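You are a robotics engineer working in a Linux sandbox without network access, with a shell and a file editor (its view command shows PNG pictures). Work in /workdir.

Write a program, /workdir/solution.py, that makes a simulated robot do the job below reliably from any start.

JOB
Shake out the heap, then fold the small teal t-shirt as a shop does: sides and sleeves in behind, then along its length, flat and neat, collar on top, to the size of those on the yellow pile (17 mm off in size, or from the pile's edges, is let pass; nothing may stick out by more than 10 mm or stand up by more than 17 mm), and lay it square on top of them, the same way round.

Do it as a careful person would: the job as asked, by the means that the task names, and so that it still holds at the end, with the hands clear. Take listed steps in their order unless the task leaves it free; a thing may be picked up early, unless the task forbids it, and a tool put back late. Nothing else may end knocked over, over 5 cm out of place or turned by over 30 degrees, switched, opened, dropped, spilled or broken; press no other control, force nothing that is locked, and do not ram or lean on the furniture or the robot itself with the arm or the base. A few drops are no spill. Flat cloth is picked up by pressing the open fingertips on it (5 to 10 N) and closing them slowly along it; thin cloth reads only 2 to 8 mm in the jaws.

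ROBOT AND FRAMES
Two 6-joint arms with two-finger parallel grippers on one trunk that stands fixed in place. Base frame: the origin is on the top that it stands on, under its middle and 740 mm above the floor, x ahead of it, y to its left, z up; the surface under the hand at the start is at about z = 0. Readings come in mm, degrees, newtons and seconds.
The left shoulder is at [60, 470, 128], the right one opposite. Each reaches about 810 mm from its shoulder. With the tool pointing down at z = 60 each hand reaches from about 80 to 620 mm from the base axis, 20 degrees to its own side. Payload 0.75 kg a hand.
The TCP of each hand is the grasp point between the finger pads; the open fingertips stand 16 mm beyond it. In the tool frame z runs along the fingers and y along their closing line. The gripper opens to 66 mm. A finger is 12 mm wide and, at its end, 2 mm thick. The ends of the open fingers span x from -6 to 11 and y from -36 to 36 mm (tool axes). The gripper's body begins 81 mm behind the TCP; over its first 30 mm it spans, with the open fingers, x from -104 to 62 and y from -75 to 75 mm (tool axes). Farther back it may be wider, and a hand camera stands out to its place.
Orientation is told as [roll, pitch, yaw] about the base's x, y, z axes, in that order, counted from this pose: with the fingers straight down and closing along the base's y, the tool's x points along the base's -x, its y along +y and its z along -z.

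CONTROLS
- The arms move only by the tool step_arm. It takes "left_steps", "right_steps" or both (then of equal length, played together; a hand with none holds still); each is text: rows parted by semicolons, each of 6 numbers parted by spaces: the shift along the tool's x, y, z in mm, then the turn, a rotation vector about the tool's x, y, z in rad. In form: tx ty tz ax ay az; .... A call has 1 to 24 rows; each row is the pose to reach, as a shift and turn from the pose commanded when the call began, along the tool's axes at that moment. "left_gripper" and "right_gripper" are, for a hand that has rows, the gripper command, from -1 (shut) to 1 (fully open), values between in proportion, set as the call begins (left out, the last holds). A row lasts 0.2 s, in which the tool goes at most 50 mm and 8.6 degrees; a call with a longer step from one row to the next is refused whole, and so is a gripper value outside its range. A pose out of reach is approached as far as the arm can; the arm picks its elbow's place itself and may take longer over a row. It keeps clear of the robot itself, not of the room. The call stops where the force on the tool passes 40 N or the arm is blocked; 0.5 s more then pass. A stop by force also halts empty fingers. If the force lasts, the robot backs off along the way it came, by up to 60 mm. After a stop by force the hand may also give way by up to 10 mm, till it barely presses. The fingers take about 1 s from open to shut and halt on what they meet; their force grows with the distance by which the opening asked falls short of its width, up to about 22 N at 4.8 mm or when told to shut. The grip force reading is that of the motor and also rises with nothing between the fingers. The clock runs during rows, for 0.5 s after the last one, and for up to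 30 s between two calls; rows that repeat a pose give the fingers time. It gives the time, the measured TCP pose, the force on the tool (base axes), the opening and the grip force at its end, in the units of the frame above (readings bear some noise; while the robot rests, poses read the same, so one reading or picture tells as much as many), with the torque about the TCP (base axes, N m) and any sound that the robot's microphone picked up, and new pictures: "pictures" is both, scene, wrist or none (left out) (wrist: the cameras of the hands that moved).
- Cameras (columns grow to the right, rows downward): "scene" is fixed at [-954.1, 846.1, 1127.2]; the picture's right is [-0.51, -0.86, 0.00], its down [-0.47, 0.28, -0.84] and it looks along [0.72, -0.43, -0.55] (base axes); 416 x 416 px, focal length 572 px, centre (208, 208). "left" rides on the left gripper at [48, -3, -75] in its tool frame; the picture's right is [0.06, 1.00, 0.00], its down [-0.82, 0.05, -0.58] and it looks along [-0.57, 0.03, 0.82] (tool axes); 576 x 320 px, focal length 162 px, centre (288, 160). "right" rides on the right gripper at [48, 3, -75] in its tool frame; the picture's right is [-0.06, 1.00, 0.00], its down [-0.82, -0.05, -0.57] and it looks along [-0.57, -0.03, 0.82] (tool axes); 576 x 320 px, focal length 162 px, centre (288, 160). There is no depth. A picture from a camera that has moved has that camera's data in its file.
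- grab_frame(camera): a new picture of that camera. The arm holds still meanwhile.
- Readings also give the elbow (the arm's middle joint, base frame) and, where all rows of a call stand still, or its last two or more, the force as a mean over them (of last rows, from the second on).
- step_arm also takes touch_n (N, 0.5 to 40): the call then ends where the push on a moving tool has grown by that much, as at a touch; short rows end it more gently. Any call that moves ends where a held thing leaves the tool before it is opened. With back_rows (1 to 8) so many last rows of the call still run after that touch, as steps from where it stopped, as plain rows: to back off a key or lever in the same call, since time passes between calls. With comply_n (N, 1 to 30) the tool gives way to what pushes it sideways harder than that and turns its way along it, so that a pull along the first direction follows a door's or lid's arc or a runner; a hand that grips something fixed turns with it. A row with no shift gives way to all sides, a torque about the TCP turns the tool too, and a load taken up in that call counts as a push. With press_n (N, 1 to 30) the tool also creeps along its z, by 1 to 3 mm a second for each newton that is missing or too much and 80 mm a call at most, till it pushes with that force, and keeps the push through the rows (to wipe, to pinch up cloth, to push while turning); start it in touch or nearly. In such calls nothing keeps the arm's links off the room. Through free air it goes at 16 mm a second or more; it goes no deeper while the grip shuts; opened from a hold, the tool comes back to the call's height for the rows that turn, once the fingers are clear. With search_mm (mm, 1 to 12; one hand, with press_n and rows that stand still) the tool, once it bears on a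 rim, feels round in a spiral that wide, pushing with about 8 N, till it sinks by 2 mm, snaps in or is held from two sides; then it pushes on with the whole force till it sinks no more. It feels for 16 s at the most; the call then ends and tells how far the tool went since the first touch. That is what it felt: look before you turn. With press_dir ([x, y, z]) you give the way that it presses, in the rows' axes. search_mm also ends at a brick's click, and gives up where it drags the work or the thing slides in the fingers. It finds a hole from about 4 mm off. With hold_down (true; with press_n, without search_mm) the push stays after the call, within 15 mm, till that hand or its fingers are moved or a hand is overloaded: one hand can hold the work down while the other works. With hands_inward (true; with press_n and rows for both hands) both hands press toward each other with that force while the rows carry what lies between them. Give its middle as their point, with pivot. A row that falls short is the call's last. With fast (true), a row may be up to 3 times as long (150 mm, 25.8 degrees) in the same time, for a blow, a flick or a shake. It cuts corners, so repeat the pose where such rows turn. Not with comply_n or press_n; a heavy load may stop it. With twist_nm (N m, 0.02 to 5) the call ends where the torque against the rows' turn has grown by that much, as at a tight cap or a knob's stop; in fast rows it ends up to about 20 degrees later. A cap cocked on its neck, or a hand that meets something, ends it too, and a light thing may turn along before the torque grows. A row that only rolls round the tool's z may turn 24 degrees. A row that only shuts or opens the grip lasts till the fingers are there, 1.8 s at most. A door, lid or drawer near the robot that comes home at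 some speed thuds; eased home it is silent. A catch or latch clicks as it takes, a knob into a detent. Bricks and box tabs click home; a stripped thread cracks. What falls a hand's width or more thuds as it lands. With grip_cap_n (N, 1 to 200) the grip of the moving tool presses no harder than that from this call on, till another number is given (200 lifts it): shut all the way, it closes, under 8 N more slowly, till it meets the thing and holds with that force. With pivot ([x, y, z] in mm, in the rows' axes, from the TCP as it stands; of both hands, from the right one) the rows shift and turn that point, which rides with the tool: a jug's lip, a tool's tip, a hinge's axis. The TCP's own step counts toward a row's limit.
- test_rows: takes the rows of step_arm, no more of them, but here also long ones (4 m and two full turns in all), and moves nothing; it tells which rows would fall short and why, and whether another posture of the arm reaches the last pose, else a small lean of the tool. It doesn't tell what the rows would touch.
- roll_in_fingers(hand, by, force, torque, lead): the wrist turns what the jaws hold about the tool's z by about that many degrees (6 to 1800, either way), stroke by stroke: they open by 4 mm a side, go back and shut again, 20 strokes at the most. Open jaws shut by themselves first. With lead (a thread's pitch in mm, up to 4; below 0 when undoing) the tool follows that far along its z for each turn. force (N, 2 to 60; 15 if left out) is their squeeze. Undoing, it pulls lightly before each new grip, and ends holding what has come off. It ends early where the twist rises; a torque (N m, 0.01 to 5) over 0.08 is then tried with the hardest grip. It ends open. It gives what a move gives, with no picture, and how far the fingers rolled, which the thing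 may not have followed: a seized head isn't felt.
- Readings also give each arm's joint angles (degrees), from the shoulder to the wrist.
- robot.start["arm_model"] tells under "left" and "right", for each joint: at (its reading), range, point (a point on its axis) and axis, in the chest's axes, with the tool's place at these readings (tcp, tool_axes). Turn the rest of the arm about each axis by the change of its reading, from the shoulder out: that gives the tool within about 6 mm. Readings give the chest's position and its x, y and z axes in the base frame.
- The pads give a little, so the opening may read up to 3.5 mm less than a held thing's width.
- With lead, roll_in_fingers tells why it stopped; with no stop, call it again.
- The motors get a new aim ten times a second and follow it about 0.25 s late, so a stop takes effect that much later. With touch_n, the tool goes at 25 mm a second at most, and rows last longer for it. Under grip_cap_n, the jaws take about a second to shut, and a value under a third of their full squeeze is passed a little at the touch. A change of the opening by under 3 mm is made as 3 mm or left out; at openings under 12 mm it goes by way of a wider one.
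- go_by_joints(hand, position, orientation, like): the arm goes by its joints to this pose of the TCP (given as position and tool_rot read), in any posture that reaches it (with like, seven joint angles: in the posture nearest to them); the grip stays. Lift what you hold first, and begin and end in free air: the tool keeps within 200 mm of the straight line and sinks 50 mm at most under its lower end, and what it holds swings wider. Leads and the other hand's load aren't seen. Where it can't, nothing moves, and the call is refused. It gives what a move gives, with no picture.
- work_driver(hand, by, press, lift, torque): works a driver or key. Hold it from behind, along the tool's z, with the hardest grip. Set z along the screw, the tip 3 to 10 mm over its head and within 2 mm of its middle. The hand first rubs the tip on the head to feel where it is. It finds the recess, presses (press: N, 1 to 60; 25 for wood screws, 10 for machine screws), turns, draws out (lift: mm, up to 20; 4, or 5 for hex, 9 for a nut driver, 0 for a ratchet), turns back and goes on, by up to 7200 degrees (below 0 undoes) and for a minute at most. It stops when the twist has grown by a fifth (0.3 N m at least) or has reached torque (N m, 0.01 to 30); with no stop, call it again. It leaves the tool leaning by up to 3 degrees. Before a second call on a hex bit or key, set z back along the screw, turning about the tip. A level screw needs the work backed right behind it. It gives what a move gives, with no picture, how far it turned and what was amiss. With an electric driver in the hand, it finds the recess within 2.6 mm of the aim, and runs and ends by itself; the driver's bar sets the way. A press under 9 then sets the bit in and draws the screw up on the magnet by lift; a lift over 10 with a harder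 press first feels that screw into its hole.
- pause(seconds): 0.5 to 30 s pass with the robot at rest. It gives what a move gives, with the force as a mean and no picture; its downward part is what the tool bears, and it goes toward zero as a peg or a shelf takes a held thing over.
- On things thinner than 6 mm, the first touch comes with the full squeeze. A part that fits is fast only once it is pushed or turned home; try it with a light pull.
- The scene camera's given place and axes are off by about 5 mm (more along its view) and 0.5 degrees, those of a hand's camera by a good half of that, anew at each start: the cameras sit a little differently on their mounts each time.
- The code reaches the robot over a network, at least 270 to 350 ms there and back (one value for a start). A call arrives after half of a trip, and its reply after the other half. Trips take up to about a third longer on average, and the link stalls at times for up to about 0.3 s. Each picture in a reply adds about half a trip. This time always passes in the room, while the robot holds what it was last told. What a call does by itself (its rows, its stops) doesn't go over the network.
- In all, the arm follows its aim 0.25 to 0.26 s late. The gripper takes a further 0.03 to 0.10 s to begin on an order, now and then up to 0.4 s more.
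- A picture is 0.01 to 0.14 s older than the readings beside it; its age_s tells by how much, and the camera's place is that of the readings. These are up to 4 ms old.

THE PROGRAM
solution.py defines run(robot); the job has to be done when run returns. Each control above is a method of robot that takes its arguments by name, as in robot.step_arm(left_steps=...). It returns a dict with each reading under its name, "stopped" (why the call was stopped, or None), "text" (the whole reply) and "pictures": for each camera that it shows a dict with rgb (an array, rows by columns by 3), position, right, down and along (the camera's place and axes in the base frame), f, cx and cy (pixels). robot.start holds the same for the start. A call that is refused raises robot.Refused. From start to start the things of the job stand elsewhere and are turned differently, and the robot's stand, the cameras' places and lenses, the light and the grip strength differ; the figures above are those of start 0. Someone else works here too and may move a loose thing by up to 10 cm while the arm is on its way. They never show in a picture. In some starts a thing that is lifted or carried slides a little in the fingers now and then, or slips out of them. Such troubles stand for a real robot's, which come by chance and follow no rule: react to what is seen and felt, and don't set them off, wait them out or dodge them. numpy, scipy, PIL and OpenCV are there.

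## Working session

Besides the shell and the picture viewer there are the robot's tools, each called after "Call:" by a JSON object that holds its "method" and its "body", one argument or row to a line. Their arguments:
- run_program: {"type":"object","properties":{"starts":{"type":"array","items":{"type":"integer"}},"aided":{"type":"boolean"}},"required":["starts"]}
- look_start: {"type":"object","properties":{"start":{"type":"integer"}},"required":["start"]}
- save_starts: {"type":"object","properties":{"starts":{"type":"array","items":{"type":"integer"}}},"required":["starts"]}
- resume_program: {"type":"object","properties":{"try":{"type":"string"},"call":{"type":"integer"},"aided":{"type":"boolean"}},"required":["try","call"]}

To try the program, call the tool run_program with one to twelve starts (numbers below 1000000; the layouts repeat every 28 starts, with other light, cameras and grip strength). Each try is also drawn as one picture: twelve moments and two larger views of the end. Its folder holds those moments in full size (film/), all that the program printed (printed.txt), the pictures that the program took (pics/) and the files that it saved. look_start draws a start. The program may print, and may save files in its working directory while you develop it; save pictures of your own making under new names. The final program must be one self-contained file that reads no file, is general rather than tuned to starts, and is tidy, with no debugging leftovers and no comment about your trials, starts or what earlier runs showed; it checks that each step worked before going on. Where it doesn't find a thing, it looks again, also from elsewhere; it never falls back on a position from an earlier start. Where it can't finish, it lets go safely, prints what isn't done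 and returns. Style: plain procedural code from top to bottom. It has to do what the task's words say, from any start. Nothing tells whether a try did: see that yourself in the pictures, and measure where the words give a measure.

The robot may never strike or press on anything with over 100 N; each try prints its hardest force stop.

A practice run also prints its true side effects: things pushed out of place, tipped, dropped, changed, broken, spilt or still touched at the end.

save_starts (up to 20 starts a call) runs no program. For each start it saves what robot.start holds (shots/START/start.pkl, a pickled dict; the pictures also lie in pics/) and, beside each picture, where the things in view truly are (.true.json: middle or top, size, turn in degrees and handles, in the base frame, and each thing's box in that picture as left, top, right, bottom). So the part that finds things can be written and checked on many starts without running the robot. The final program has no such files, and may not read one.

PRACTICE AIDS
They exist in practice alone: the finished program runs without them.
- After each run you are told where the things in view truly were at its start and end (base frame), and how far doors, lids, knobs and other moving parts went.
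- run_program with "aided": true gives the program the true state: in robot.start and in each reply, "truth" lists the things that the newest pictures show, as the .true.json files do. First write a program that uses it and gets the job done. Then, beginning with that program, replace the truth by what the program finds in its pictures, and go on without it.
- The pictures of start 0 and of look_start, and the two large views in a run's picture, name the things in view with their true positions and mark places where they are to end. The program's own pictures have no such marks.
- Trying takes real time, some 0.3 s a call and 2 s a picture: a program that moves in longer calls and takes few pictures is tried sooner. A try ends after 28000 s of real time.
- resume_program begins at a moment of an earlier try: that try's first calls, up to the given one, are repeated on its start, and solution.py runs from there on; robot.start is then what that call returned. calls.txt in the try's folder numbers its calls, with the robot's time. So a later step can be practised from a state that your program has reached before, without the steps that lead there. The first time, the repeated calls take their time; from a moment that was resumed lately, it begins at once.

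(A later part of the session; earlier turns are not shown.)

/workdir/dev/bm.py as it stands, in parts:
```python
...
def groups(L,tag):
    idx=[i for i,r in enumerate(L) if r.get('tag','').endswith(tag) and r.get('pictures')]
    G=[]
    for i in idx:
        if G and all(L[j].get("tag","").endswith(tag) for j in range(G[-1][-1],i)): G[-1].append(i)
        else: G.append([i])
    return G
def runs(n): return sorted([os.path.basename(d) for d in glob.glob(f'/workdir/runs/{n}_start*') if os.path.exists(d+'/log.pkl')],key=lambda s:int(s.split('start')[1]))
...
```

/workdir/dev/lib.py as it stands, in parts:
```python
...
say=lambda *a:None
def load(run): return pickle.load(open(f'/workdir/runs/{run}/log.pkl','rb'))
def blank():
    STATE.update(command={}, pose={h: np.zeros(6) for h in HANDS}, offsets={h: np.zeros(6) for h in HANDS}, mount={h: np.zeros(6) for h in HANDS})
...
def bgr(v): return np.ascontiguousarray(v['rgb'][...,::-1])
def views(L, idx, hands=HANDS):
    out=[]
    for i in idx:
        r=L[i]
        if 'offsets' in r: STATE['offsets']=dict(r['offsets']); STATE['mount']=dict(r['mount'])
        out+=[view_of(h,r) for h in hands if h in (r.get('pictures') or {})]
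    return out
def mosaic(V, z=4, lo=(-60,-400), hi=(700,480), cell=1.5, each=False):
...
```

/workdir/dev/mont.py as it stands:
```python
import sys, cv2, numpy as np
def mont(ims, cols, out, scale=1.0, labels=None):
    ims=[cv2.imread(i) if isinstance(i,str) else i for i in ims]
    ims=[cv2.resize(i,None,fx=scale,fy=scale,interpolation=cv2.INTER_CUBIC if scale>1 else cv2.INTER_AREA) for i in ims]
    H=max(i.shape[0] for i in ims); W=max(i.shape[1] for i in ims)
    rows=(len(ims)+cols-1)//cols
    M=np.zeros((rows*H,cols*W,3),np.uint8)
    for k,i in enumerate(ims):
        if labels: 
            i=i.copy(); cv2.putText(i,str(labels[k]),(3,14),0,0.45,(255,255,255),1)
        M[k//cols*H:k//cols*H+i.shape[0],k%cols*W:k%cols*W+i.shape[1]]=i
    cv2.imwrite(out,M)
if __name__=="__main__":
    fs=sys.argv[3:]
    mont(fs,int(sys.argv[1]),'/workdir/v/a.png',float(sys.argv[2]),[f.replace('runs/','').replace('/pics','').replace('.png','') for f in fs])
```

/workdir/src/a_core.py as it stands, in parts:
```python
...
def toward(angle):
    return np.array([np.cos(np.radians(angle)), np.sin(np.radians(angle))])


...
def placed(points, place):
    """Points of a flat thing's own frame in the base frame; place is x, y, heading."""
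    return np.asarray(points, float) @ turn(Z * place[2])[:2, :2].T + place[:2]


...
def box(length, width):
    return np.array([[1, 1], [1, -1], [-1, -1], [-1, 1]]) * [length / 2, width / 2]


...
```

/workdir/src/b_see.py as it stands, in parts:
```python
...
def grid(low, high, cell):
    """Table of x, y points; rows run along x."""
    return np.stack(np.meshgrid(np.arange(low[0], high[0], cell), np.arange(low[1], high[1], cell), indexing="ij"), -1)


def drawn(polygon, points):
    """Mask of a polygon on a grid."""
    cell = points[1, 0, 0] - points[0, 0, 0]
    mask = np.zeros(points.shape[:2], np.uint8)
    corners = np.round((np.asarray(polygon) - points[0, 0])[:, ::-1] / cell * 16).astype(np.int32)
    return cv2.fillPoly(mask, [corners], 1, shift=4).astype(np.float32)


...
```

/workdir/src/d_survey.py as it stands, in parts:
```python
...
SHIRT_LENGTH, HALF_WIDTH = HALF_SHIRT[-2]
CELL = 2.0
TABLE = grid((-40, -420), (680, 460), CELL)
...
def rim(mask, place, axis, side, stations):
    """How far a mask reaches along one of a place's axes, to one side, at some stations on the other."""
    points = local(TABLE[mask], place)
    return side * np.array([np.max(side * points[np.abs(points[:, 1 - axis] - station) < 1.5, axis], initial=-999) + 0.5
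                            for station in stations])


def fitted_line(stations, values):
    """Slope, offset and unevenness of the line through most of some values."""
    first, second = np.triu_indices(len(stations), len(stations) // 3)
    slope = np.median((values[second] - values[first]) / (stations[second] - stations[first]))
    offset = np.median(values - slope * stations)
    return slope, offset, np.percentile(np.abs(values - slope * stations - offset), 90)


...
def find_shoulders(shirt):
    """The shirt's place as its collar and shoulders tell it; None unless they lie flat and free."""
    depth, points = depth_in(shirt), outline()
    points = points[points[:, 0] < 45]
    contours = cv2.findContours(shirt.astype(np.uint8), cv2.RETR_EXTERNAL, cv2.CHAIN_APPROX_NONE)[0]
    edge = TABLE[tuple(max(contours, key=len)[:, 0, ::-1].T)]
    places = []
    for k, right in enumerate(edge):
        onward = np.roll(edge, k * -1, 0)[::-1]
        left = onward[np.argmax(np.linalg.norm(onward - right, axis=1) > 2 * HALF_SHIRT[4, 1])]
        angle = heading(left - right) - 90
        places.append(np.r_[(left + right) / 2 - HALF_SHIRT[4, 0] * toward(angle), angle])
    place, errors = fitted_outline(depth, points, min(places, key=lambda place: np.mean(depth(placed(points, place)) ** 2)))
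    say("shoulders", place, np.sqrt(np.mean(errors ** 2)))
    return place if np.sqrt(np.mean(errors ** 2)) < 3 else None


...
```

```bash
cd /workdir; cat src/e_spread.py src/f_fold.py src/z_dev.py dev/x8.py mk.sh; cat /tmp/dryA.py
```

```text
# ---------------------------------------------------------------- shaking out

TRAIL_FROM, TRAIL_TO = np.array([425.0, -10.0, 500.0]), np.array([170.0, 260.0, 170.0])
TRAIL_WAY = unit((TRAIL_FROM - TRAIL_TO)[:2])


def pinch_end(hand, shirt, directions):
    """Pinch the first of the cloth's ends that the hand can get at."""
    ends = (end_of(shirt, direction) for direction in directions)
    pinch(({hand: {"point": tip - 28 * outward, "inward": -outward}} for tip, outward in ends), width=48, slack=40)


def hang_and_trail():
    """Shake the shirt from the left hand and trail it on the table, so that its lowest end lies apart.

    Returns the cloth's footprint and how far that end is from the hand along the cloth.
    """
    carry({"left": shifted("left", STATE["pose"]["left"], Z * 150)})
    shake({"left": [easy_pose("left", [380, 80, z], period=360.0) for z in (550, 470)]})
    carry({"left": easy_pose("left", TRAIL_FROM, period=360.0)}, rest=2)
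    carry({"left": [easy_pose("left", point, period=360.0) for point in np.linspace(TRAIL_FROM, TRAIL_TO, 4)[1:]]}, step=35)
    views = look_from({"right": easy_pose("right", [260, -40, 260], Y)}, grip=1)
    views += look_from({"right": easy_pose("right", [420, -10, 260], Y)})
    shirt = from_above(views)["footprint"]
    if area(shirt) < 3000:
        raise Setback("the trailing shirt was not seen")
    held = where("left")
    return shirt, np.linalg.norm(end_of(shirt, TRAIL_WAY)[0] - held[:2]) + 0.55 * held[2]


def open_out(shirt):
    """Find two far ends of the crumpled shirt, shake it between them and lay it down."""
    points = TABLE[shirt]
    directions = sorted((toward(angle) for angle in range(0, 360, 20)),
                        key=lambda d: points.mean(0) @ d - (points @ d).max() - 25 * d[0])
    pinch_end("left", shirt, directions)
    lengths = [0.0]
    while True:
        shirt, length = hang_and_trail()
        say("length", length)
        lengths.append(length)
        if min(lengths[-2:]) > 435 or len(lengths) > 5:
            break
        carry({"left": shifted("left", STATE["pose"]["left"], [-20, 20, -125])})
        let_go({"left": np.zeros(2)})
        pinch_end("left", shirt, [TRAIL_WAY])
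    pinch_end("right", shirt, [TRAIL_WAY])
    width = min(length - 65, 400)
    shake(pair([(300, 80, 470, 0), (300, 80, 390, 0)], width))
    carry(pair([(210, 80, 370, 0)], width), rest=2)
    carry(pair([(330, 80, 260, 0), (450, 80, 140, 0), (560, 80, 30, 0)], width), step=35)
    let_go(dict.fromkeys(HANDS, np.zeros(2)))


def folding_place():
    """Where the shirt is to lie: within reach of both hands and just clear of the pile."""
    place = np.array([145.0, 140.0, -20.0])
    while (np.abs(local(placed(outline(), place), STATE["pile"])) < PILE_SIZE / 2 + 12).all(1).any():
        place[1] += 3
    return place


def shows_print(sight, place, length):
    """Whether the print is seen on the shirt, within some length from its collar."""
    return area(sight["print"] & (drawn(placed(box(length, 200) + [length / 2, 0], place), TABLE) > 0)) > 600


def top_edge(y):
    return np.array([np.interp(abs(y), HALF_SHIRT[:7, 1], HALF_SHIRT[:7, 0]), y])


def shoulder_grips(shirt, place, facing):
    """Pairs of grips on the sleeves' top edges for hands that face some way, the widest first."""
    left, options = np.sign(toward(facing) @ toward(place[2])), []
    for half in (175, 160, 145, 130):
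        points = [grip_on(shirt, place, top_edge(side * half), 180, 18)["point"] for side in (left, -left)]
        if np.abs(local(points, place)[:, 0] - 18 - top_edge(half)[0]).max() < 14:
            options.append(pair_grips(points, toward(place[2])))
    return options


def lay_out(sight, place):
    """Shake the shirt by its shoulders and lay it face down, the collar toward the robot.

    If the hands would have to cross for that, they lay it sideways instead, to take it the other way round next.
    """
    facing = wrap(place[2] + 180 * shows_print(sight, place, 150))
    crossed = abs(facing) > 110 or not any(map(pinch_poses, shoulder_grips(sight["shirt"], place, facing)))
    facing = wrap(facing + 180 * crossed)
    say("LAY facing", facing, "crossed", crossed)
    pinch(shoulder_grips(sight["shirt"], place, facing))
    middle, width = held_at()
    lift = (*(middle + 0.3 * ([330, 80] - middle)), 130, facing)
    if crossed:
        way = [lift, (310, 110, 330, (facing - 90) / 2), (310, 220, 350, -90), (310, 220, 230, -90), (310, 120, 115, -90),
               (310, 55, 38, -90), (310, 30, 14, -90)]
        carry(pair(way, width), step=35)
        return let_go(dict.fromkeys(HANDS, -10 * Y[:2]))
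    goal, held = folding_place(), local(middle, place)[0]
    hang = SHIRT_LENGTH - held + 18
    carry(pair([lift, (330, 90, 330, (facing + goal[2]) / 2), (350, 90, hang + 110, goal[2])], width))
    shake(pair([(350, 90, hang + 110, goal[2]), (350, 90, hang + 50, goal[2])], width))
    way = [(*placed([held - 7 + x, 0], goal), z, goal[2]) for x, z in
           ((hang + 15, hang + 40), (hang + 15, hang + 5), (0.6 * hang, 0.62 * hang), (0.25 * hang, 0.3 * hang), (25, 35), (0, 14))]
    carry(pair(way[:1], width), rest=4)
    carry(pair(way[1:], width), step=35)
    let_go(dict.fromkeys(HANDS, -10 * toward(goal[2])))


def lies_ready(sight, place):
    """The shirt's exact place if it lies flat and face down where it can be folded, else None."""
    points = outline()
    place, errors = fitted_outline(depth_in(sight["shirt"]), points, place)
    body = np.abs(points[:, 1]) < HALF_WIDTH - 15
    astray = place - folding_place()
    say("ready?", place, "astray", astray, "err", errors[body].max(), errors.max(), "print", area(sight["print"]))
    if errors[body].max() > 14 or errors.max() > 26 or shows_print(sight, place, SHIRT_LENGTH):
        return None
    return place if np.linalg.norm(astray[:2]) < 40 and abs(wrap(astray[2])) < 8 else None


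def spread():
    """Work on the shirt until it lies ready to be folded. Returns its mask and its place."""
    lays = 0
    for _ in range(9):
        sight = survey()
        place = find_shoulders(sight["shirt"])
        exact = None if place is None else lies_ready(sight, place)
        if exact is not None:
            return sight["shirt"], exact
        lays = 0 if place is None else (lays + 1) % 5
        try:
            if lays:
                lay_out(sight, place)
            else:
                open_out(sight["footprint"])
        except Setback as setback:
            say("SETBACK", setback)
            put_down()
    raise Unfinished("the shirt would not lie flat")

# ---------------------------------------------------------------- folding

FOLDED_SIZE = np.array([222.0, 184.0])


def arc(start, end, height):
    """Points of the flattened half circle on which an edge of the cloth is turned over."""
    angles = np.linspace(0, np.pi, 7)[1:, None]
    flat = start + (end - start) * (1 - np.cos(angles)) / 2
    return np.c_[flat, 14 + (height - 14) * angles / np.pi + 0.38 * np.linalg.norm(end - start) * np.sin(angles)]


def flap_grip(shirt, place, point, outward, depth, crease, height):
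    """A grip on the shirt's side, with the end and the spin that mirror it at a crease along the shirt."""
    grip, side = grip_on(shirt, place, point, outward, depth), np.sign(crease)
    x, y = local(grip["point"], place)
    return grip | {"end": placed([x, 2 * crease - 12 * side - y], place), "spin": 2 * (90 * side - outward), "height": height}


def sleeve_grips(shirt, place, crease):
    side = np.sign(crease)
    return [flap_grip(shirt, place, top_edge(side * y), side * 155, 22, crease, 18) for y in (215, 200, 185)]


def hem_grips(shirt, place, crease):
    side = np.sign(crease)
    end = rim(shirt, place, 0, 1, side * np.arange(95, 125, 5)).mean()
    return [flap_grip(shirt, place, [end - inset, crease], side * 90, 18, crease, 14) for inset in (20, 35)]


def turn_in(options):
    """Pinch the shirt's side and turn it over onto the back."""
    grips = pinch(options, width=36, slack=10)
    routes = {}
    for hand, grip in grips.items():
        start = STATE["pose"][hand]
        axes, route = frame(hand, start)[1], [start]
        for k, tip in enumerate(arc(start[:2], grip["end"], grip["height"]), 1):
            spun = turn(Z * grip["spin"] * k / 6) @ axes
            route.append(easy_pose(hand, tip, spun[:, 1], unit(axes[:, 2] * (6 - k) - Z * k), route[-1][5], 360.0))
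        routes[hand] = route[1:]
    carry(routes, step=25, rest=1)
    settle({hand: route[-1] for hand, route in routes.items()})
    let_go({hand: 8 * toward(heading(grip["inward"]) + grip["spin"]) for hand, grip in grips.items()})


def crease_of(shirt, place, side):
    stations = np.arange(50, 420, 10.0)
    values = rim(shirt, place, 1, side, stations)
    say("crease", values[::4].astype(int))
    return np.median(values)


def fold_sides(shirt, place):
    """Fold both sides with their sleeves in behind. Returns the strip's mask."""
    crease = -FOLDED_SIZE[1] / 2
    turn_in({"left": sleeve, "right": hem} for sleeve in sleeve_grips(shirt, place, crease) for hem in hem_grips(shirt, place, crease))
    shirt = survey((190, 450))["shirt"]
    crease = crease_of(shirt, place, -1) + FOLDED_SIZE[1]
    for grips in (sleeve_grips, hem_grips)[::ORDER]:
        turn_in({"left": grip} for grip in grips(shirt, place, crease))
        shirt = survey((190, 450))["shirt"]
        crease_of(shirt, place, 1)
    return shirt


def end_grips(mask, place, width, outward, depth):
    """Grips for both hands near the corners of one end of a strip."""
    points = [grip_on(mask, place, [0, side * (width / 2 - 18)], outward, depth)["point"] for side in (1, -1)]
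    return pair_grips(points, -toward(place[2] + outward))


def fold_length(strip, place):
    """Bring the hem to the shoulders. Returns the packet's mask."""
    place, size = fitted_box(strip, place)
    say("strip", place, size)
    end = np.mean([grip["point"] for grip in end_grips(strip, place, size[1], 180, 20).values()], axis=0)
    pinch([end_grips(strip, place, size[1], 0, 18)])
    middle, width = held_at()
    routes = pair([(*point, place[2]) for point in arc(middle, end, 24)], width)
    carry(routes, step=30, rest=1)
    settle({hand: route[-1] for hand, route in routes.items()})
    let_go(dict.fromkeys(HANDS, -8 * toward(place[2])))
    return survey((140, 290), 14)["shirt"]


def stack(packet, place):
    """Lift the packet by its collar end and lay it on the pile, which turns its front up."""
    go({"left": PARK["left"]})
    pile, pile_size = fitted_box(look_at_pile(PILE_TOP - 8)["pile"], STATE["pile"])
    STATE["pile"] = pile
    place, size = fitted_box(packet, place)
    say("pile", pile, pile_size, "packet", place, size)
    pinch([end_grips(packet, place, size[1], 180, 30)], width=46, scoop=20)
    stay(HANDS, pictures="wrist")
    middle, width = held_at()
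    held = local(middle, place)
    hang = size[0] / 2 - held[0]
    lift = [(*placed(held + [hang * x, 0], place), z, place[2]) for x, z in ((0.1, 70), (0.5, 190), (0.9, 300))]
    carry(pair(lift, width), step=30, pictures="both")
    start = -size[0] / 2 - 5
    way = [(*placed([x, held[1]], pile), PILE_TOP + z, pile[2]) for x, z in
           ((start, hang + 40), (start, hang + 20), (start + 0.55 * hang, 0.55 * hang + 20), (-held[0] - 25, 55), (-held[0] + 10, 22))]
    routes = pair([(260, -40, 310, pile[2] / 2), (*placed([0, 50], pile), 305, pile[2])] + way, width)
    carry({hand: route[:3] for hand, route in routes.items()}, step=30, rest=4, pictures="scene")
    carry({hand: route[3:] for hand, route in routes.items()}, step=20, rest=1)
    settle({hand: route[-1] for hand, route in routes.items()})
    stay(HANDS, pictures="both")
    let_go(dict.fromkeys(HANDS, 10 * toward(pile[2])))
    go({"left": PARK["left"]})
    say("laid", *fitted_box(look_at_pile(PILE_TOP + 18)["shirt"], pile))

# ================================================================ DEV ONLY
import pickle, time, os, traceback
LOG = []
T0 = time.time()

def say(*a):
    with open("trace.txt", "a") as f:
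        print(*[np.round(x, 1).tolist() if isinstance(x, (np.ndarray, float, np.floating)) else x for x in a], file=f)

def teal_truth(r=None):
    for e in ([r] if r else LOG[::-1]):
        for t in e.get("truth") or []:
            if "teal" in t["name"]:
                return t

class Spy:
    def __init__(self, robot):
        self.robot, self.start, self.Refused = robot, robot.start, robot.Refused
        LOG.append(dict(robot.start))
    def __getattr__(self, name):
        def call(**kw):
            r = getattr(self.robot, name)(**kw)
            import inspect
            tag = ">".join(f.function for f in inspect.stack()[1:8][::-1] if f.function not in ("move", "stay", "run", "<module>", "main", "go", "carry", "_run_code", "look_from"))
            LOG.append(dict(r, call=name, args=kw, tag=tag, offsets=dict(STATE["offsets"]), mount=dict(STATE["mount"])))
            txt = []
            if "left_position" in r:
                old, STATE["reply"] = STATE["reply"], r
                for h in HANDS:
                    if h + "_steps" in kw:
                        txt.append(f"{h[0]}:{np.round(where(h)).astype(int).tolist()} F{np.round(r[h+'_contact_force']).astype(int).tolist()} o{r[h+'_opening']} g{r[h+'_gripper_force']:.0f}")
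                STATE["reply"] = old
            if "pile" in STATE and "left_position" in r:
                old, STATE["reply"] = STATE["reply"], r
                B = [balls(h, where(h)) for h in HANDS]
                STATE["reply"] = old
                if min(gap(*B), room_gap(B[0]), room_gap(B[1])) < 10: txt.append(f"!!gaps {gap(*B):.0f} {room_gap(B[0]):.0f} {room_gap(B[1]):.0f}")
            say(f"[{len(LOG)-1}] {tag} t={r.get('t', 0):.1f} real={time.time()-T0:.0f}", *txt, "STOP " + r["stopped"] if r.get("stopped") else "",
                *[f"{k}: {r[k]}" for k in r if "out of reach" in k or "sound" in k])
            t = teal_truth(r) if r.get("pictures") else None
            if t:
                say("      T", [[int(v) for v in c] for c in t["own_corners"]], "neck", t["neck"], "top", t["top_z"], "open", t["lies_open"])
            return r
        return call

main = run
def run(robot):
    try:
        main(Spy(robot))
    except Exception:
        say(traceback.format_exc())
        print("EXC", traceback.format_exc()[-300:])
    pickle.dump(LOG, open("log.pkl", "wb"))

def restore(robot, run, call):
    """Take over calibration and bookkeeping in a resumed try."""
    begin(robot)
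    old = pickle.load(open(f"/workdir/runs/{run}/log.pkl", "rb"))
    STATE["offsets"], STATE["mount"] = old[-1]["offsets"], old[-1]["mount"]
    for line in open(f"/workdir/runs/{run}/trace.txt"):
        if line.startswith("pile [") and "room" in line:
            STATE["pile"] = np.array(eval(line[5:].split(" room")[0]))
    for hand in HANDS:
        resync(hand)
        tcp, axes = STATE["command"][hand]
        STATE["command"][hand] = tcp + 5 * Z, axes
def run(robot):
    global ORDER
    ORDER = 1 if int(os.getcwd().split("start")[-1] if "start" in os.getcwd() else 0) % 2 else -1
    begin(robot)
    learn_the_room()
    say("pile", STATE["pile"], "room", STATE["room"])
    shirt, place = spread()
    say("READY", place, "order", ORDER)
    stack(fold_length(fold_sides(shirt, place), place), place)
#!/bin/bash
cd /workdir; cat src/[a-y]_*.py "$@" src/z_dev.py > solution.py; python -m py_compile solution.py && wc -l solution.py
import os
PILE=np.array(eval(os.environ.get("PILE","[185,-220,0]")),float)
def learn_the_room():
    STATE["pile"] = PILE.copy(); STATE["room"]=0
    go({"left": easy_pose("left", [330, 230, 320], Y), "right": PARK["right"]})
    AX=folding_place(); SH=np.vstack([HALF_SHIRT,HALF_SHIRT[::-1]*[1,-1]])
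    SEQ[:]=[box(190,130)+[125,140], placed(box(300,80),np.array([320,100,-46])), placed(box(300,80),np.array([320,100,-46])),
     placed(np.minimum(SH,[320,999]),np.array(eval(os.environ.get("P1","[450,70,160]")))), placed(np.minimum(SH,[250,999]),np.array([310,-40,90])), placed(SH,AX),
     placed(np.clip(SH,[0,-94],[999,999]),AX),placed(np.clip(SH,[0,-94],[999,999]),AX),
     placed(np.clip(SH,[0,-94],[999,94]),AX), placed(np.clip(SH,[0,-94],[222,94]),AX), placed(box(229,189),PILE), placed(box(229,189),PILE)]
SEQ=[]
def from_above(views,height=0):
    m=drawn(SEQ.pop(0), TABLE)>0
    return {"shirt":m,"footprint":m,"pile":m,"print":m&False}
```

View /workdir/start0/pics/000_scene.png

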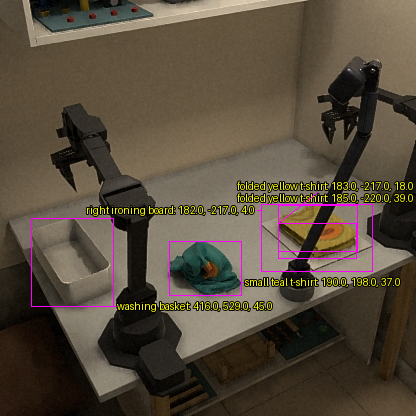

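```bash
cd /workdir; python - <<'E'
import re
s=open('runs/018_start1/solution.py').read()
for n in ['find_hem','lay_by_hem','change_hands','print_faces_robot']:
    m=re.search(r'^def '+n+r'\(.*?(?=^def |\Z)',s,re.S|re.M)
    print(m.group(0) if m else n+' none')
E
cat dev/aft2.py; cat dev/ev.py; cat dev/tr.sh; cat dev/fake.py | head -80; cat dev/dryall.sh
```

```text
def find_hem(shirt):
    """The middle of the hem with the way to the collar, and its two corners; None unless it lies flat."""
    patch, best, place = grid((-252, -252), (253, 253), 3 * CELL), 0.8, None
    for angle in range(0, 360, 4):
        def region(start, end, half):
            return drawn(placed(box(end - start, 2 * half) + [(start + end) / 2, 0], np.array([0, 0, angle])), patch)
        inside = region(8, 160, HALF_WIDTH - 8)
        around = region(-30, 160, HALF_WIDTH + 30) * (1 - region(-8, 170, HALF_WIDTH + 8))
        score = cv2.filter2D(shirt[::3, ::3].astype(np.float32), -1, inside / inside.sum() - around / around.sum(),
                             borderType=cv2.BORDER_CONSTANT)
        if score.max() > best:
            best, place = score.max(), np.r_[TABLE[::3, ::3].reshape(-1, 2)[score.argmax()], angle]
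    if place is None:
        return None
    across, along = np.arange(-125.0, 126, 5), np.arange(20.0, 161, 5)
    slope, offset, uneven = fitted_line(across, rim(shirt, place, 0, -1, across))
    sides = [fitted_line(along, rim(shirt, place, 1, side, along)) for side in (1, -1)]
    if uneven > 10 or max(side[2] for side in sides) > 10 or abs(sides[0][1] - sides[1][1] - 2 * HALF_WIDTH) > 25:
        return None
    corners = placed([[offset + slope * side[1], side[1]] for side in sides], place)
    return np.r_[corners.mean(0), heading(corners[0] - corners[1]) - 90], corners



def lay_by_hem(hem, corners):
    """Shake the shirt by its hem and lay it out face down, the collar toward the robot."""
    inset = corners + 20 * unit(corners[::-1] - corners)
    width = pinch_pair(inset[np.argsort(-inset[:, 1])], toward(hem[2])) + 4
    middle = np.mean([where(hand)[:2] for hand in HANDS], axis=0)
    carry(pair([(*(middle + [300, 80]) / 2, 200, 0)], width))
    hang = pair([(300, 80, 510, 0), (300, 80, 450, 0)], width)
    shake(hang)
    if print_faces_robot([300, 80, 510]):
        change_hands(width)
        shake(hang)
    way = [(*placed([x, 0], SPREAD_AT), z, SPREAD_AT[2]) for x, z in ((-30, 460), (-30, 430), (120, 290), (280, 140), (385, 42), (420, 20))]
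    carry(pair(way[:1], width), rest=4)
    carry(pair(way[1:], width), step=35)
    let_go(HANDS, 14 * toward(SPREAD_AT[2]))



def change_hands(width):
    """Put the hem down pointing away from the robot, and take each corner with the other hand."""
    carry(pair([(300, 130, 440, -45), (300, 130, 300, -80), (300, 130, 170, -80), (300, 70, 90, -80), (300, 10, 22, -80)], width))
    corners = np.array([where(hand)[:2] for hand in HANDS])
    let_go(HANDS)
    go(pair([(300, 60, 200, -60), (300, 60, 200, 0)], 380))
    go(pair([(300, 30, 160, 60)], 340))
    pinch_pair(corners[::-1] - 14 * toward(100), toward(100), width=50)
    carry(pair([(300, 60, 200, 90), (300, 80, 400, 45)], width))



def print_faces_robot(middle):
    """Whether the scene camera sees the print on the shirt that hangs by its hem under a point."""
    picture = STATE["robot"].grab_frame(camera="scene")["pictures"]["scene"]
    camera = np.array(picture["position"]), np.stack([picture["right"], picture["down"], picture["along"]], 1)
    window = np.insert(grid((-70, -330), (71, -170), 4.0), 0, 0.0, axis=-1) + middle
    share = sample(colours(picture["rgb"])["orange"], project(picture, window, camera)).mean()
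    say("print share", 100 * share)
    return share > 0.04



"""aft2.py RUN TAGS CELL COLS [a,b]: surveys after calls with a tag"""
from bm import *
ims=[];lab=[]
cell=float(sys.argv[3]); lo,hi=eval(os.environ.get('BOX','(60,-200),(640,400)'))
for run in runs(sys.argv[1]):
    L=load(run); blank()
    for G in groups(L,'survey'):
        j=G[0]-1
        while L[j].get('tag','').endswith('survey'): j-=1
        tag=L[j].get('tag','')
        if any(k in tag for k in sys.argv[2].split(',')):
            im=mosaic(views(L,G),lo=lo,hi=hi,cell=cell)
            T=[t for i in G for t in L[i].get('truth') or [] if 'teal' in t['name']]
            if T:
              t=T[-1]
              for p,c in zip(t['own_corners']+[t['neck']],['H0','H1','S2','S3','N']):
                q=(int((hi[1]-p[1])/cell),int((hi[0]-p[0])/cell)); cv2.circle(im,q,2,(0,255,255),-1); cv2.putText(im,c,q,0,0.35,(0,255,255),1)
            ims.append(im); lab.append(run[9:]+' @'+str(G[0])+(' top%d'%t['top_z'] if T else ''))
a,b=eval(sys.argv[5]) if len(sys.argv)>5 else (0,30)
mont(ims[a:b],int(sys.argv[4]),'/workdir/v/a.png',1.0,lab[a:b]); print(len(ims))
import sys,re,glob
for f in sorted(glob.glob(f'/workdir/runs/{sys.argv[1]}_start*/trace.txt'),key=lambda s:int(s.split('start')[1].split('/')[0])):
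    out=[]; last=''; real=0
    for l in open(f):
        l=l.rstrip()
        m=re.match(r'\[(\d+)\] (\S*) .*real=(\d+)',l)
        if m:
            real=m[3]; parts=m[2].split('>')
            for key,ab in (('open_out','OPEN'),('change_hands','SWAP'),('lay_out','LAY'),('fold_sides','SIDES'),('fold_length','LEN'),('stack','STACK'),('survey','s')):
                if key in parts:
                    if ab!=last and ab!='s' and not(ab=='HEM' and last=='SWAP'): out.append(f'|{ab}@{m[1]}')
                    last=ab; break
            if 'STOP' in l: out.append(f'STOP@{m[1]}:{parts[-1]}:'+re.sub(r'stopped in row \d+ ','',l.split('STOP ')[1])[:45])
            if 'out of reach' in l: out.append(f'OOR@{m[1]}')
            if '!!' in l: out.append(f'gap@{m[1]}'+l.split('!!gaps')[1][:14])
        elif not l.startswith(('  ','pile [','Trace')) or 'packet' in l:
            l=re.sub(r'\.\d+','',l).replace('length ','L').replace('SETBACK the ','!').replace('print share ','ps').replace(', ',',')
            if l.startswith('print'): l=l.split(' hem')[0].replace('print ','pr')
            out.append(l[:110])
    print(f.split('/')[-2][4:],real+'s',' '.join(out))
grep -v "^      T" /workdir/runs/$1/trace.txt | sed 's/real=[0-9]* //; s/_run_module_as_main>\?//; s/, /,/g' | cut -c1-${3:-170} | sed -n "${2:-1,200}p"
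"""Kinematic stand-in to catch code errors and bad postures."""
import sys, pickle, numpy as np, os
def capsules(G,h,q,Q):
    ch,b=G['joints'](h,q,Q); s,e,w=ch[0][0],ch[2][0],ch[3][0]
    P=[(p,35) for p in np.linspace(s,e,8)]+[(p,33) for p in np.linspace(e,w,8)]+[(p,38) for p in np.linspace(w,q-Q[:,2]*100,4)]
    P+=[(q+Q@np.array(v),r) for v,r in (((0,52,-95),25),((0,-52,-95),25),((-80,0,-105),28),((45,0,-90),22),((0,25,-45),20),((0,-25,-45),20),((0,0,0),14))]
    return np.array([p for p,_ in P]),np.array([r for _,r in P])
MAST=(np.vstack([np.linspace([0,0,100],[-160,0,570],16),[[0,0,20],[0,0,60],[-110,0,670]]]),np.r_[[18]*16,50,38,60])
def gap(a,b): return (np.linalg.norm(a[0][:,None]-b[0][None],axis=-1)-a[1][:,None]-b[1][None]).min()
def dry(path, start, verbose=True):
    G={}; exec(compile(open(path).read(),path,'exec'),G)
    from scipy.spatial.transform import Rotation as Rot
    class Refused(Exception): pass
    class Fake:
        def __init__(s): s.start=start; s.r=dict(start); s.Refused=Refused
        def step_arm(s,**kw):
            r=s.r=dict(s.r); r['stopped']=None
            for k in list(r):
                if 'out of reach' in k: del r[k]
            T={}
            for h in G['HANDS']:
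                p,R=G['reading'](h,r); T[h]=[(p,R)]
                if h+'_steps' not in kw: continue
                rows=[np.array(x.split(),float) for x in kw[h+'_steps'].split(';')]
                T[h]=[(p+R@v[:3],R@Rot.from_rotvec(v[3:]).as_matrix()) for v in rows]; q,Q=T[h][-1]
                r[h+'_position']=q.round(1).tolist(); r[h+'_tool_rot']=Rot.from_matrix(Q@G['DOWN']).as_euler('xyz',degrees=True).round(2).tolist()
                if h+'_gripper' in kw: r[h+'_opening']=max(3.0,(kw[h+'_gripper']+1)*33)
            W={}
            for i in range(len(rows)):
                C={}
                for h in G['HANDS']:
                    q,Q=T[h][min(i,len(T[h])-1)]; C[h]=c=capsules(G,h,q,Q)
                    ch,b=G['joints'](h,q,Q); d=np.linalg.norm(ch[3][0]-ch[0][0]); off=abs(ch[1][1]@Q[:,2])
                    if d>598 or d<170 or b>124 or (b<17 and off>0.03): W[h+' reach']=(q.round(),round(d),round(b),round(off,2))
                    if gap(c,MAST)<20: W[h+' mast']=(q.round(),round(gap(c,MAST)))
                    if (c[0][:,1]-c[1]).min()<-570: W[h+' wall']=(q.round(),round((c[0][:,1]-c[1]).min()))
                    if (c[0][8:-1,2]-c[1][8:-1]).min()<3: W[h+' table']=(q.round(),round((c[0][8:-1,2]-c[1][8:-1]).min()))
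                if gap(*C.values())<15: W['arms']=(q.round(),round(gap(*C.values())))
            if W: G['say']('   !!',W)
            r['t']+=0.8+0.2*len(rows)
            return r
        def grab_frame(s,**kw): return s.r
        def pause(s,**kw): return s.r
    d='/tmp/dry/%d'%os.getpid(); os.makedirs(d,exist_ok=True); os.chdir(d); open('trace.txt','w')
    G['run'](Fake())
    if verbose: print('\n'.join(l[:190] for l in open('trace.txt').read().split('\n') if not l.startswith('      T')))
if __name__=='__main__':
    L=pickle.load(open(f'/workdir/runs/{sys.argv[1]}/log.pkl','rb'))
    dry('/workdir/solution.py',L[int(sys.argv[2])],len(sys.argv)<4)
cd /workdir
python -c "
import numpy as np
for p in np.load('dev/piles.npy').round().astype(int).tolist(): print(str(p).replace(' ',''))" | OMP_NUM_THREADS=1 xargs -P 8 -I{} sh -c 'PILE={} python dev/fake.py 015_start1 0 > "/tmp/dry/o_{}.txt" 2>&1'
for f in /tmp/dry/o_*.txt; do echo "$(basename "$f") $(grep READY "$f") $(grep -A1 -h '!!' "$f" | grep -v '^--' | cut -c1-110 | sed 's/array//;s/  */ /g' | tr '\n' ' ' | cut -c1-${1:-330}) $(grep -h 'Error\|Unfinished\|Setback' "$f" | tail -1)"; done
```

```bash
cd /workdir; ls runs | tr '\n' ' '; grep -n "HALF_SHIRT =" -A3 runs/018_start1/solution.py; cat dev/lib.py | head -60; nproc; free -g
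```

```text
002_start6 004_start0 005_start0 005_start13 005_start2 005_start6 006_start0 007_start0 008_start0 009_start0 009_start1 009_start11 009_start18 009_start2 009_start24 009_start3 009_start4 009_start5 009_start6 009_start7 009_start8 010_start0 011_start0 012_start0 013_start0 014_start0 014_start1 014_start11 014_start18 014_start2 014_start24 014_start3 014_start4 014_start5 014_start6 014_start7 014_start8 015_start0 015_start1 015_start10 015_start13 015_start15 015_start16 015_start19 015_start2 015_start20 015_start24 015_start3 015_start9 016_start1 017_start1 018_start1 019_start100 019_start101 019_start102 019_start103 019_start104 019_start105 019_start106 019_start107 019_start108 019_start109 019_start110 019_start111 import sys, glob, pickle, time, numpy as np, cv2
sys.path.insert(0,'/workdir/dev')
from mont import mont
np.set_printoptions(suppress=True,linewidth=170,precision=1)
for _f in sorted(glob.glob('/workdir/src/[a-y]_*.py')): exec(compile(open(_f).read(),_f,'exec'))
say=lambda *a:None
def load(run): return pickle.load(open(f'/workdir/runs/{run}/log.pkl','rb'))
def blank():
    STATE.update(command={}, pose={h: np.zeros(6) for h in HANDS}, offsets={h: np.zeros(6) for h in HANDS}, mount={h: np.zeros(6) for h in HANDS})
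def things(L):
    d={}
    for r in L:
        for t in r.get('truth',[]): d[t['name']+(str(int(t['centre'][2])//28) if 'yellow' in t['name'] else '')]=t
    return d
def bgr(v): return np.ascontiguousarray(v['rgb'][...,::-1])
def views(L, idx, hands=HANDS):
    out=[]
    for i in idx:
        r=L[i]
        if 'offsets' in r: STATE['offsets']=dict(r['offsets']); STATE['mount']=dict(r['mount'])
        out+=[view_of(h,r) for h in hands if h in (r.get('pictures') or {})]
    return out
def mosaic(V, z=4, lo=(-60,-400), hi=(700,480), cell=1.5, each=False):
    P=grid(lo,hi,cell); X3=raised(P,z); acc=0; W=0; outs=[]
    for v in V:
        px=project(v,X3); im=np.stack([sample(v['rgb'][...,k],px) for k in(2,1,0)],-1)
        d=X3-v['eye']; dist=np.linalg.norm(d,axis=-1)
        w=(sample(~grown(v['dark'],9),px)>.99)*((-d[...,2]/dist)**2/dist*300)**8
        acc=acc+im*w[...,None]; W=W+w; outs.append(im)
    def fin(im):
        im=np.ascontiguousarray(np.clip(im*1.4,0,255).astype(np.uint8)[::-1,::-1])
        for gx in range(0,701,100):
            for gy in range(-400,501,100):
                cv2.circle(im,(int((P[0,-1,1]-gy)/cell),int((P[-1,0,0]-gx)/cell)),1 if gx or gy else 3,(0,0,255),-1)
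        return im
    if each: return [fin(o) for o in outs]
    return fin(acc/(W[...,None]+1e-20))
2
               total        used        free      shared  buff/cache   available
Mem:               3           0           2           0           1           3
Swap:              0           0           0
```

```bash
cd /workdir/dev; cat bm.py | head -30; cat > t4.py <<'E'
from bm import *
L=load('019_start100'); blank()
G=groups(L,'look_at_pile'); print(G)
for t in L[G[0][0]]['truth']: print(t)
ims=[]
for g in G[:1]:
    V=views(L,g)
    T=[t for t in L[g[0]]['truth'] if 'yellow' in t['name']][-1]
    c=np.array(T['centre'][:2]); lo=c-170; hi=c+170
    for z in (45,25):
        im=mosaic(V,z=z,lo=lo,hi=hi,cell=0.8)
        for T in [t for t in L[g[0]]['truth'] if 'yellow' in t['name']]:
            P=placed(box(*T['size'][:2]),np.r_[T['centre'][:2],T.get('turn',T.get('yaw',0))])
            cv2.polylines(im,[np.int32((hi-P)[:,::-1]/0.8)],True,(255,0,0),1)
        ims.append(im)
    ims.append(bgr(V[0]))
mont(ims,3,'/workdir/v/a.png',1.0,['']*len(ims))
E
python t4.py
```

```text
"""bm.py RUN TAG NTH : mosaics of the NTH group of pictures with TAG over a batch"""
from lib import *
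import os
def groups(L,tag):
    idx=[i for i,r in enumerate(L) if r.get('tag','').endswith(tag) and r.get('pictures')]
    G=[]
    for i in idx:
        if G and all(L[j].get("tag","").endswith(tag) for j in range(G[-1][-1],i)): G[-1].append(i)
        else: G.append([i])
    return G
def runs(n): return sorted([os.path.basename(d) for d in glob.glob(f'/workdir/runs/{n}_start*') if os.path.exists(d+'/log.pkl')],key=lambda s:int(s.split('start')[1]))
if __name__=='__main__':
    n,tag,k=sys.argv[1],sys.argv[2],int(sys.argv[3]); ims=[];lab=[]
    box_=eval(sys.argv[4]) if len(sys.argv)>4 else ((30,-230),(630,380),1.6,4)
    for run in runs(n):
        L=load(run); blank(); G=groups(L,tag)
        if len(G)<=k or len(G)<-k: continue
        ims.append(mosaic(views(L,G[k]),lo=box_[0],hi=box_[1],cell=box_[2])); lab.append(run[9:]+' '+str(G[k]))
    mont(ims,box_[3],'/workdir/v/a.png',1.0,lab)
[[267, 269]]
{'name': 'small teal t-shirt', 'centre': [303.0, 95.0, 12.0], 'corners': [[361.0, -25.0, 9.0], [431.0, 149.0, 20.0], [203.0, 213.0, 10.0], [141.0, 62.0, 9.0]], 'top_z': 54.0, 'own_corners': [[296.0, 200.0, 13.0], [238.0, 64.0, 10.0], [296.0, 143.0, 12.0], [270.0, 70.0, 20.0]], 'lies_open': 0.34, 'neck': [165.0, 133.0, 2.0]}
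{'name': 'washing basket', 'centre': [331.0, 469.0, 45.0], 'size': [300.0, 146.0, 90.0], 'yaw': -170.0, 'tilt': 0, 'foot_top_z': [0.0, 90.0]}
{'name': 'folded yellow t-shirt', 'centre': [115.0, -235.0, 39.0], 'size': [189.0, 229.0, 21.0], 'yaw': -85.0, 'tilt': 0, 'foot_top_z': [29.0, 50.0]}
{'name': 'folded yellow t-shirt', 'centre': [115.0, -230.0, 18.0], 'size': [189.0, 229.0, 21.0], 'yaw': -88.0, 'tilt': 0, 'foot_top_z': [6.0, 30.0]}
{'name': 'right ironing board', 'centre': [112.0, -233.0, 4.0], 'size': [240.0, 280.0, 8.0], 'yaw': -87.0, 'tilt': 0, 'foot_top_z': [0.0, 8.0]}
```

View /workdir/v/a.png

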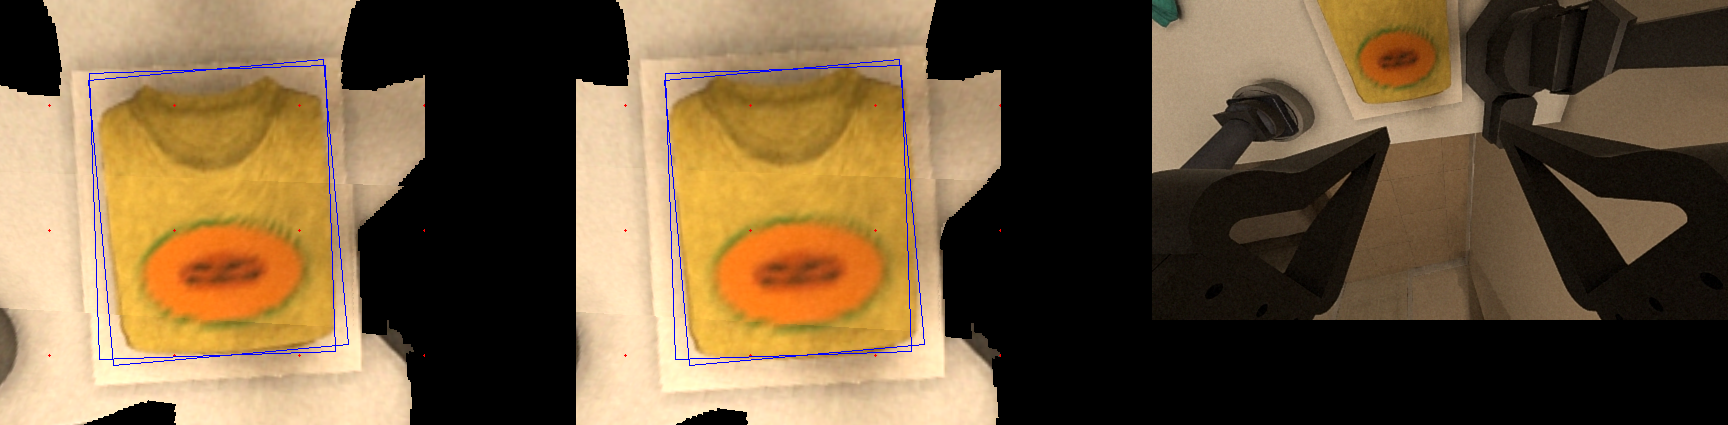

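```bash
cd /workdir/dev; cat > t4.py <<'E'
from bm import *
for n in ('014','015','019'):
  for run in runs(n):
    L=load(run); seen={}; out=[]
    for i,r in enumerate(L):
        for t in r.get('truth') or []:
            k=t['name'][:13]+(str(int(t['centre'][2])//28) if 'yellow' in t['name'] else ''); c=np.array(t['centre'][:2])
            if 'teal' in k and r.get('t',0)>45: continue
            if k in seen and np.linalg.norm(seen[k]-c)>8: out.append((k,i,round(r['t']),r.get('tag','')[-20:],(c-seen[k]).tolist()))
            seen[k]=c
    if out: print(run,out[:3])
E
python t4.py; ls ../runs/019_start100; cat ../runs/019_start100/printed.txt | head
```

```text
calls.txt
film
film.png
log.pkl
pics
printed.txt
solution.py
trace.txt
EXC  in stack
    pinch([end_grips(packet, place, size[1], 180, 30)], width=46, scoop=20)
    ~~~~~^^^^^^^^^^^^^^^^^^^^^^^^^^^^^^^^^^^^^^^^^^^^^^^^^^^^^^^^^^^^^^^^^^
  File "solution.py", line 563, in pinch
    raise Setback("the fingers caught no cloth")
<run_path>.Setback: the fingers caught no cloth
Traceback (most recent call last):
  File "/workdir/dev/t4.py", line 9, in <module>
    if k in seen and np.linalg.norm(seen[k]-c)>8: out.append((k,i,round(r['t']),r.get('tag','')[-20:],(c-seen[k]).tolist()))
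                                                                        ~^^^^^
KeyError: 't'
```

```bash
cd /workdir/dev; sed -i "s/round(r\['t'\])/round(r.get('t',-1))/; s/r.get('t',0)>45/r.get('t',99)>45/" t4.py; python t4.py
```

```text
019_start105 [('washing baske', 188, 464, '_out>pinch_end>pinch', [14.0, -13.0])]
```

```bash
cd /workdir; python - <<'E'
s=open('src/d_survey.py').read()
s=s.replace('''    return place if np.sqrt(np.mean(errors ** 2)) < 3 else None
''','''    return place if np.sqrt(np.mean(errors ** 2)) < 4 else None


def find_hem(shirt):
    """The shirt's place as its lower part tells it; None unless that lies flat and free."""
    patch, best, place = grid((-252, -252), (253, 253), 3 * CELL), 0.78, None
    for angle in range(0, 360, 4):
        inside, margin, around = (drawn(placed(box(length, 2 * HALF_WIDTH + extra) - [75, 0], np.array([0, 0, angle])), patch)
                                  for length, extra in ((134, -16), (166, 16), (210, 60)))
        around *= (1 - margin) * (patch @ toward(angle) > -150)
        score = cv2.filter2D(shirt[::3, ::3].astype(np.float32), -1, inside / inside.sum() - around / around.sum(),
                             borderType=cv2.BORDER_CONSTANT)
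        if score.max() > best:
            best, place = score.max(), np.r_[TABLE[::3, ::3].reshape(-1, 2)[score.argmax()], angle]
    if place is None:
        return None
    across, along = np.arange(-110.0, 111, 5), np.arange(-150.0, -44, 5)
    slope, offset, uneven = fitted_line(across, rim(shirt, place, 0, 1, across))
    left, right = (rim(shirt, place, 1, side, along) for side in (1, -1))
    say("hem", place, best, uneven, np.percentile(np.abs(left - right - 2 * HALF_WIDTH), 80))
    if uneven > 10 or np.percentile(np.abs(left - right - 2 * HALF_WIDTH), 80) > 26:
        return None
    place = np.r_[placed([offset, np.median(left + right) / 2], place), place[2] - np.degrees(slope)]
    return np.r_[placed([-SHIRT_LENGTH, 0], place), place[2]]
''')
open('src/d_survey.py','w').write(s)
E
cd dev; cat > t4.py <<'E'
from bm import *
S=pickle.load(open('sights.pkl','rb'))
R=[]
import lib
log=[]
lib.say=lambda *a: log.append(a)
for run,call,tag,sight,T in S:
    if not tag.split('>')[-1].startswith('let_go') and 'put_down' not in tag: continue
    log.clear()
    sh=sight['shirt']
    try: p=find_shoulders(sh)
    except Exception as e: p=None
    h=find_hem(sh)
    ps=[a for a in log if a[0]=='shoulders'][0]
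    neck=np.array(T['neck'][:2]); C=np.array(T['own_corners'])[:,:2]
    es=np.linalg.norm(placed([15,0],ps[1])-neck)
    eh=np.linalg.norm(placed([437,0],h)-C[:2].mean(0)) if h is not None else -1
    hl=[a for a in log if a[0]=='hem']
    print(run[:3]+'/'+run[9:],call,tag.split('>')[-2][:9],'sh %.1f e%d'%(ps[2],es) if ps[2]<6 else '-','| hem',('e%d'%eh if h is not None else 'no'), *(['%.2f u%.0f w%.0f'%tuple(hl[0][2:])] if hl else []),'H%d'%np.linalg.norm(C[0]-C[1]))
E
python t4.py | column -c 200
```

```text
bash: column: command not found
```

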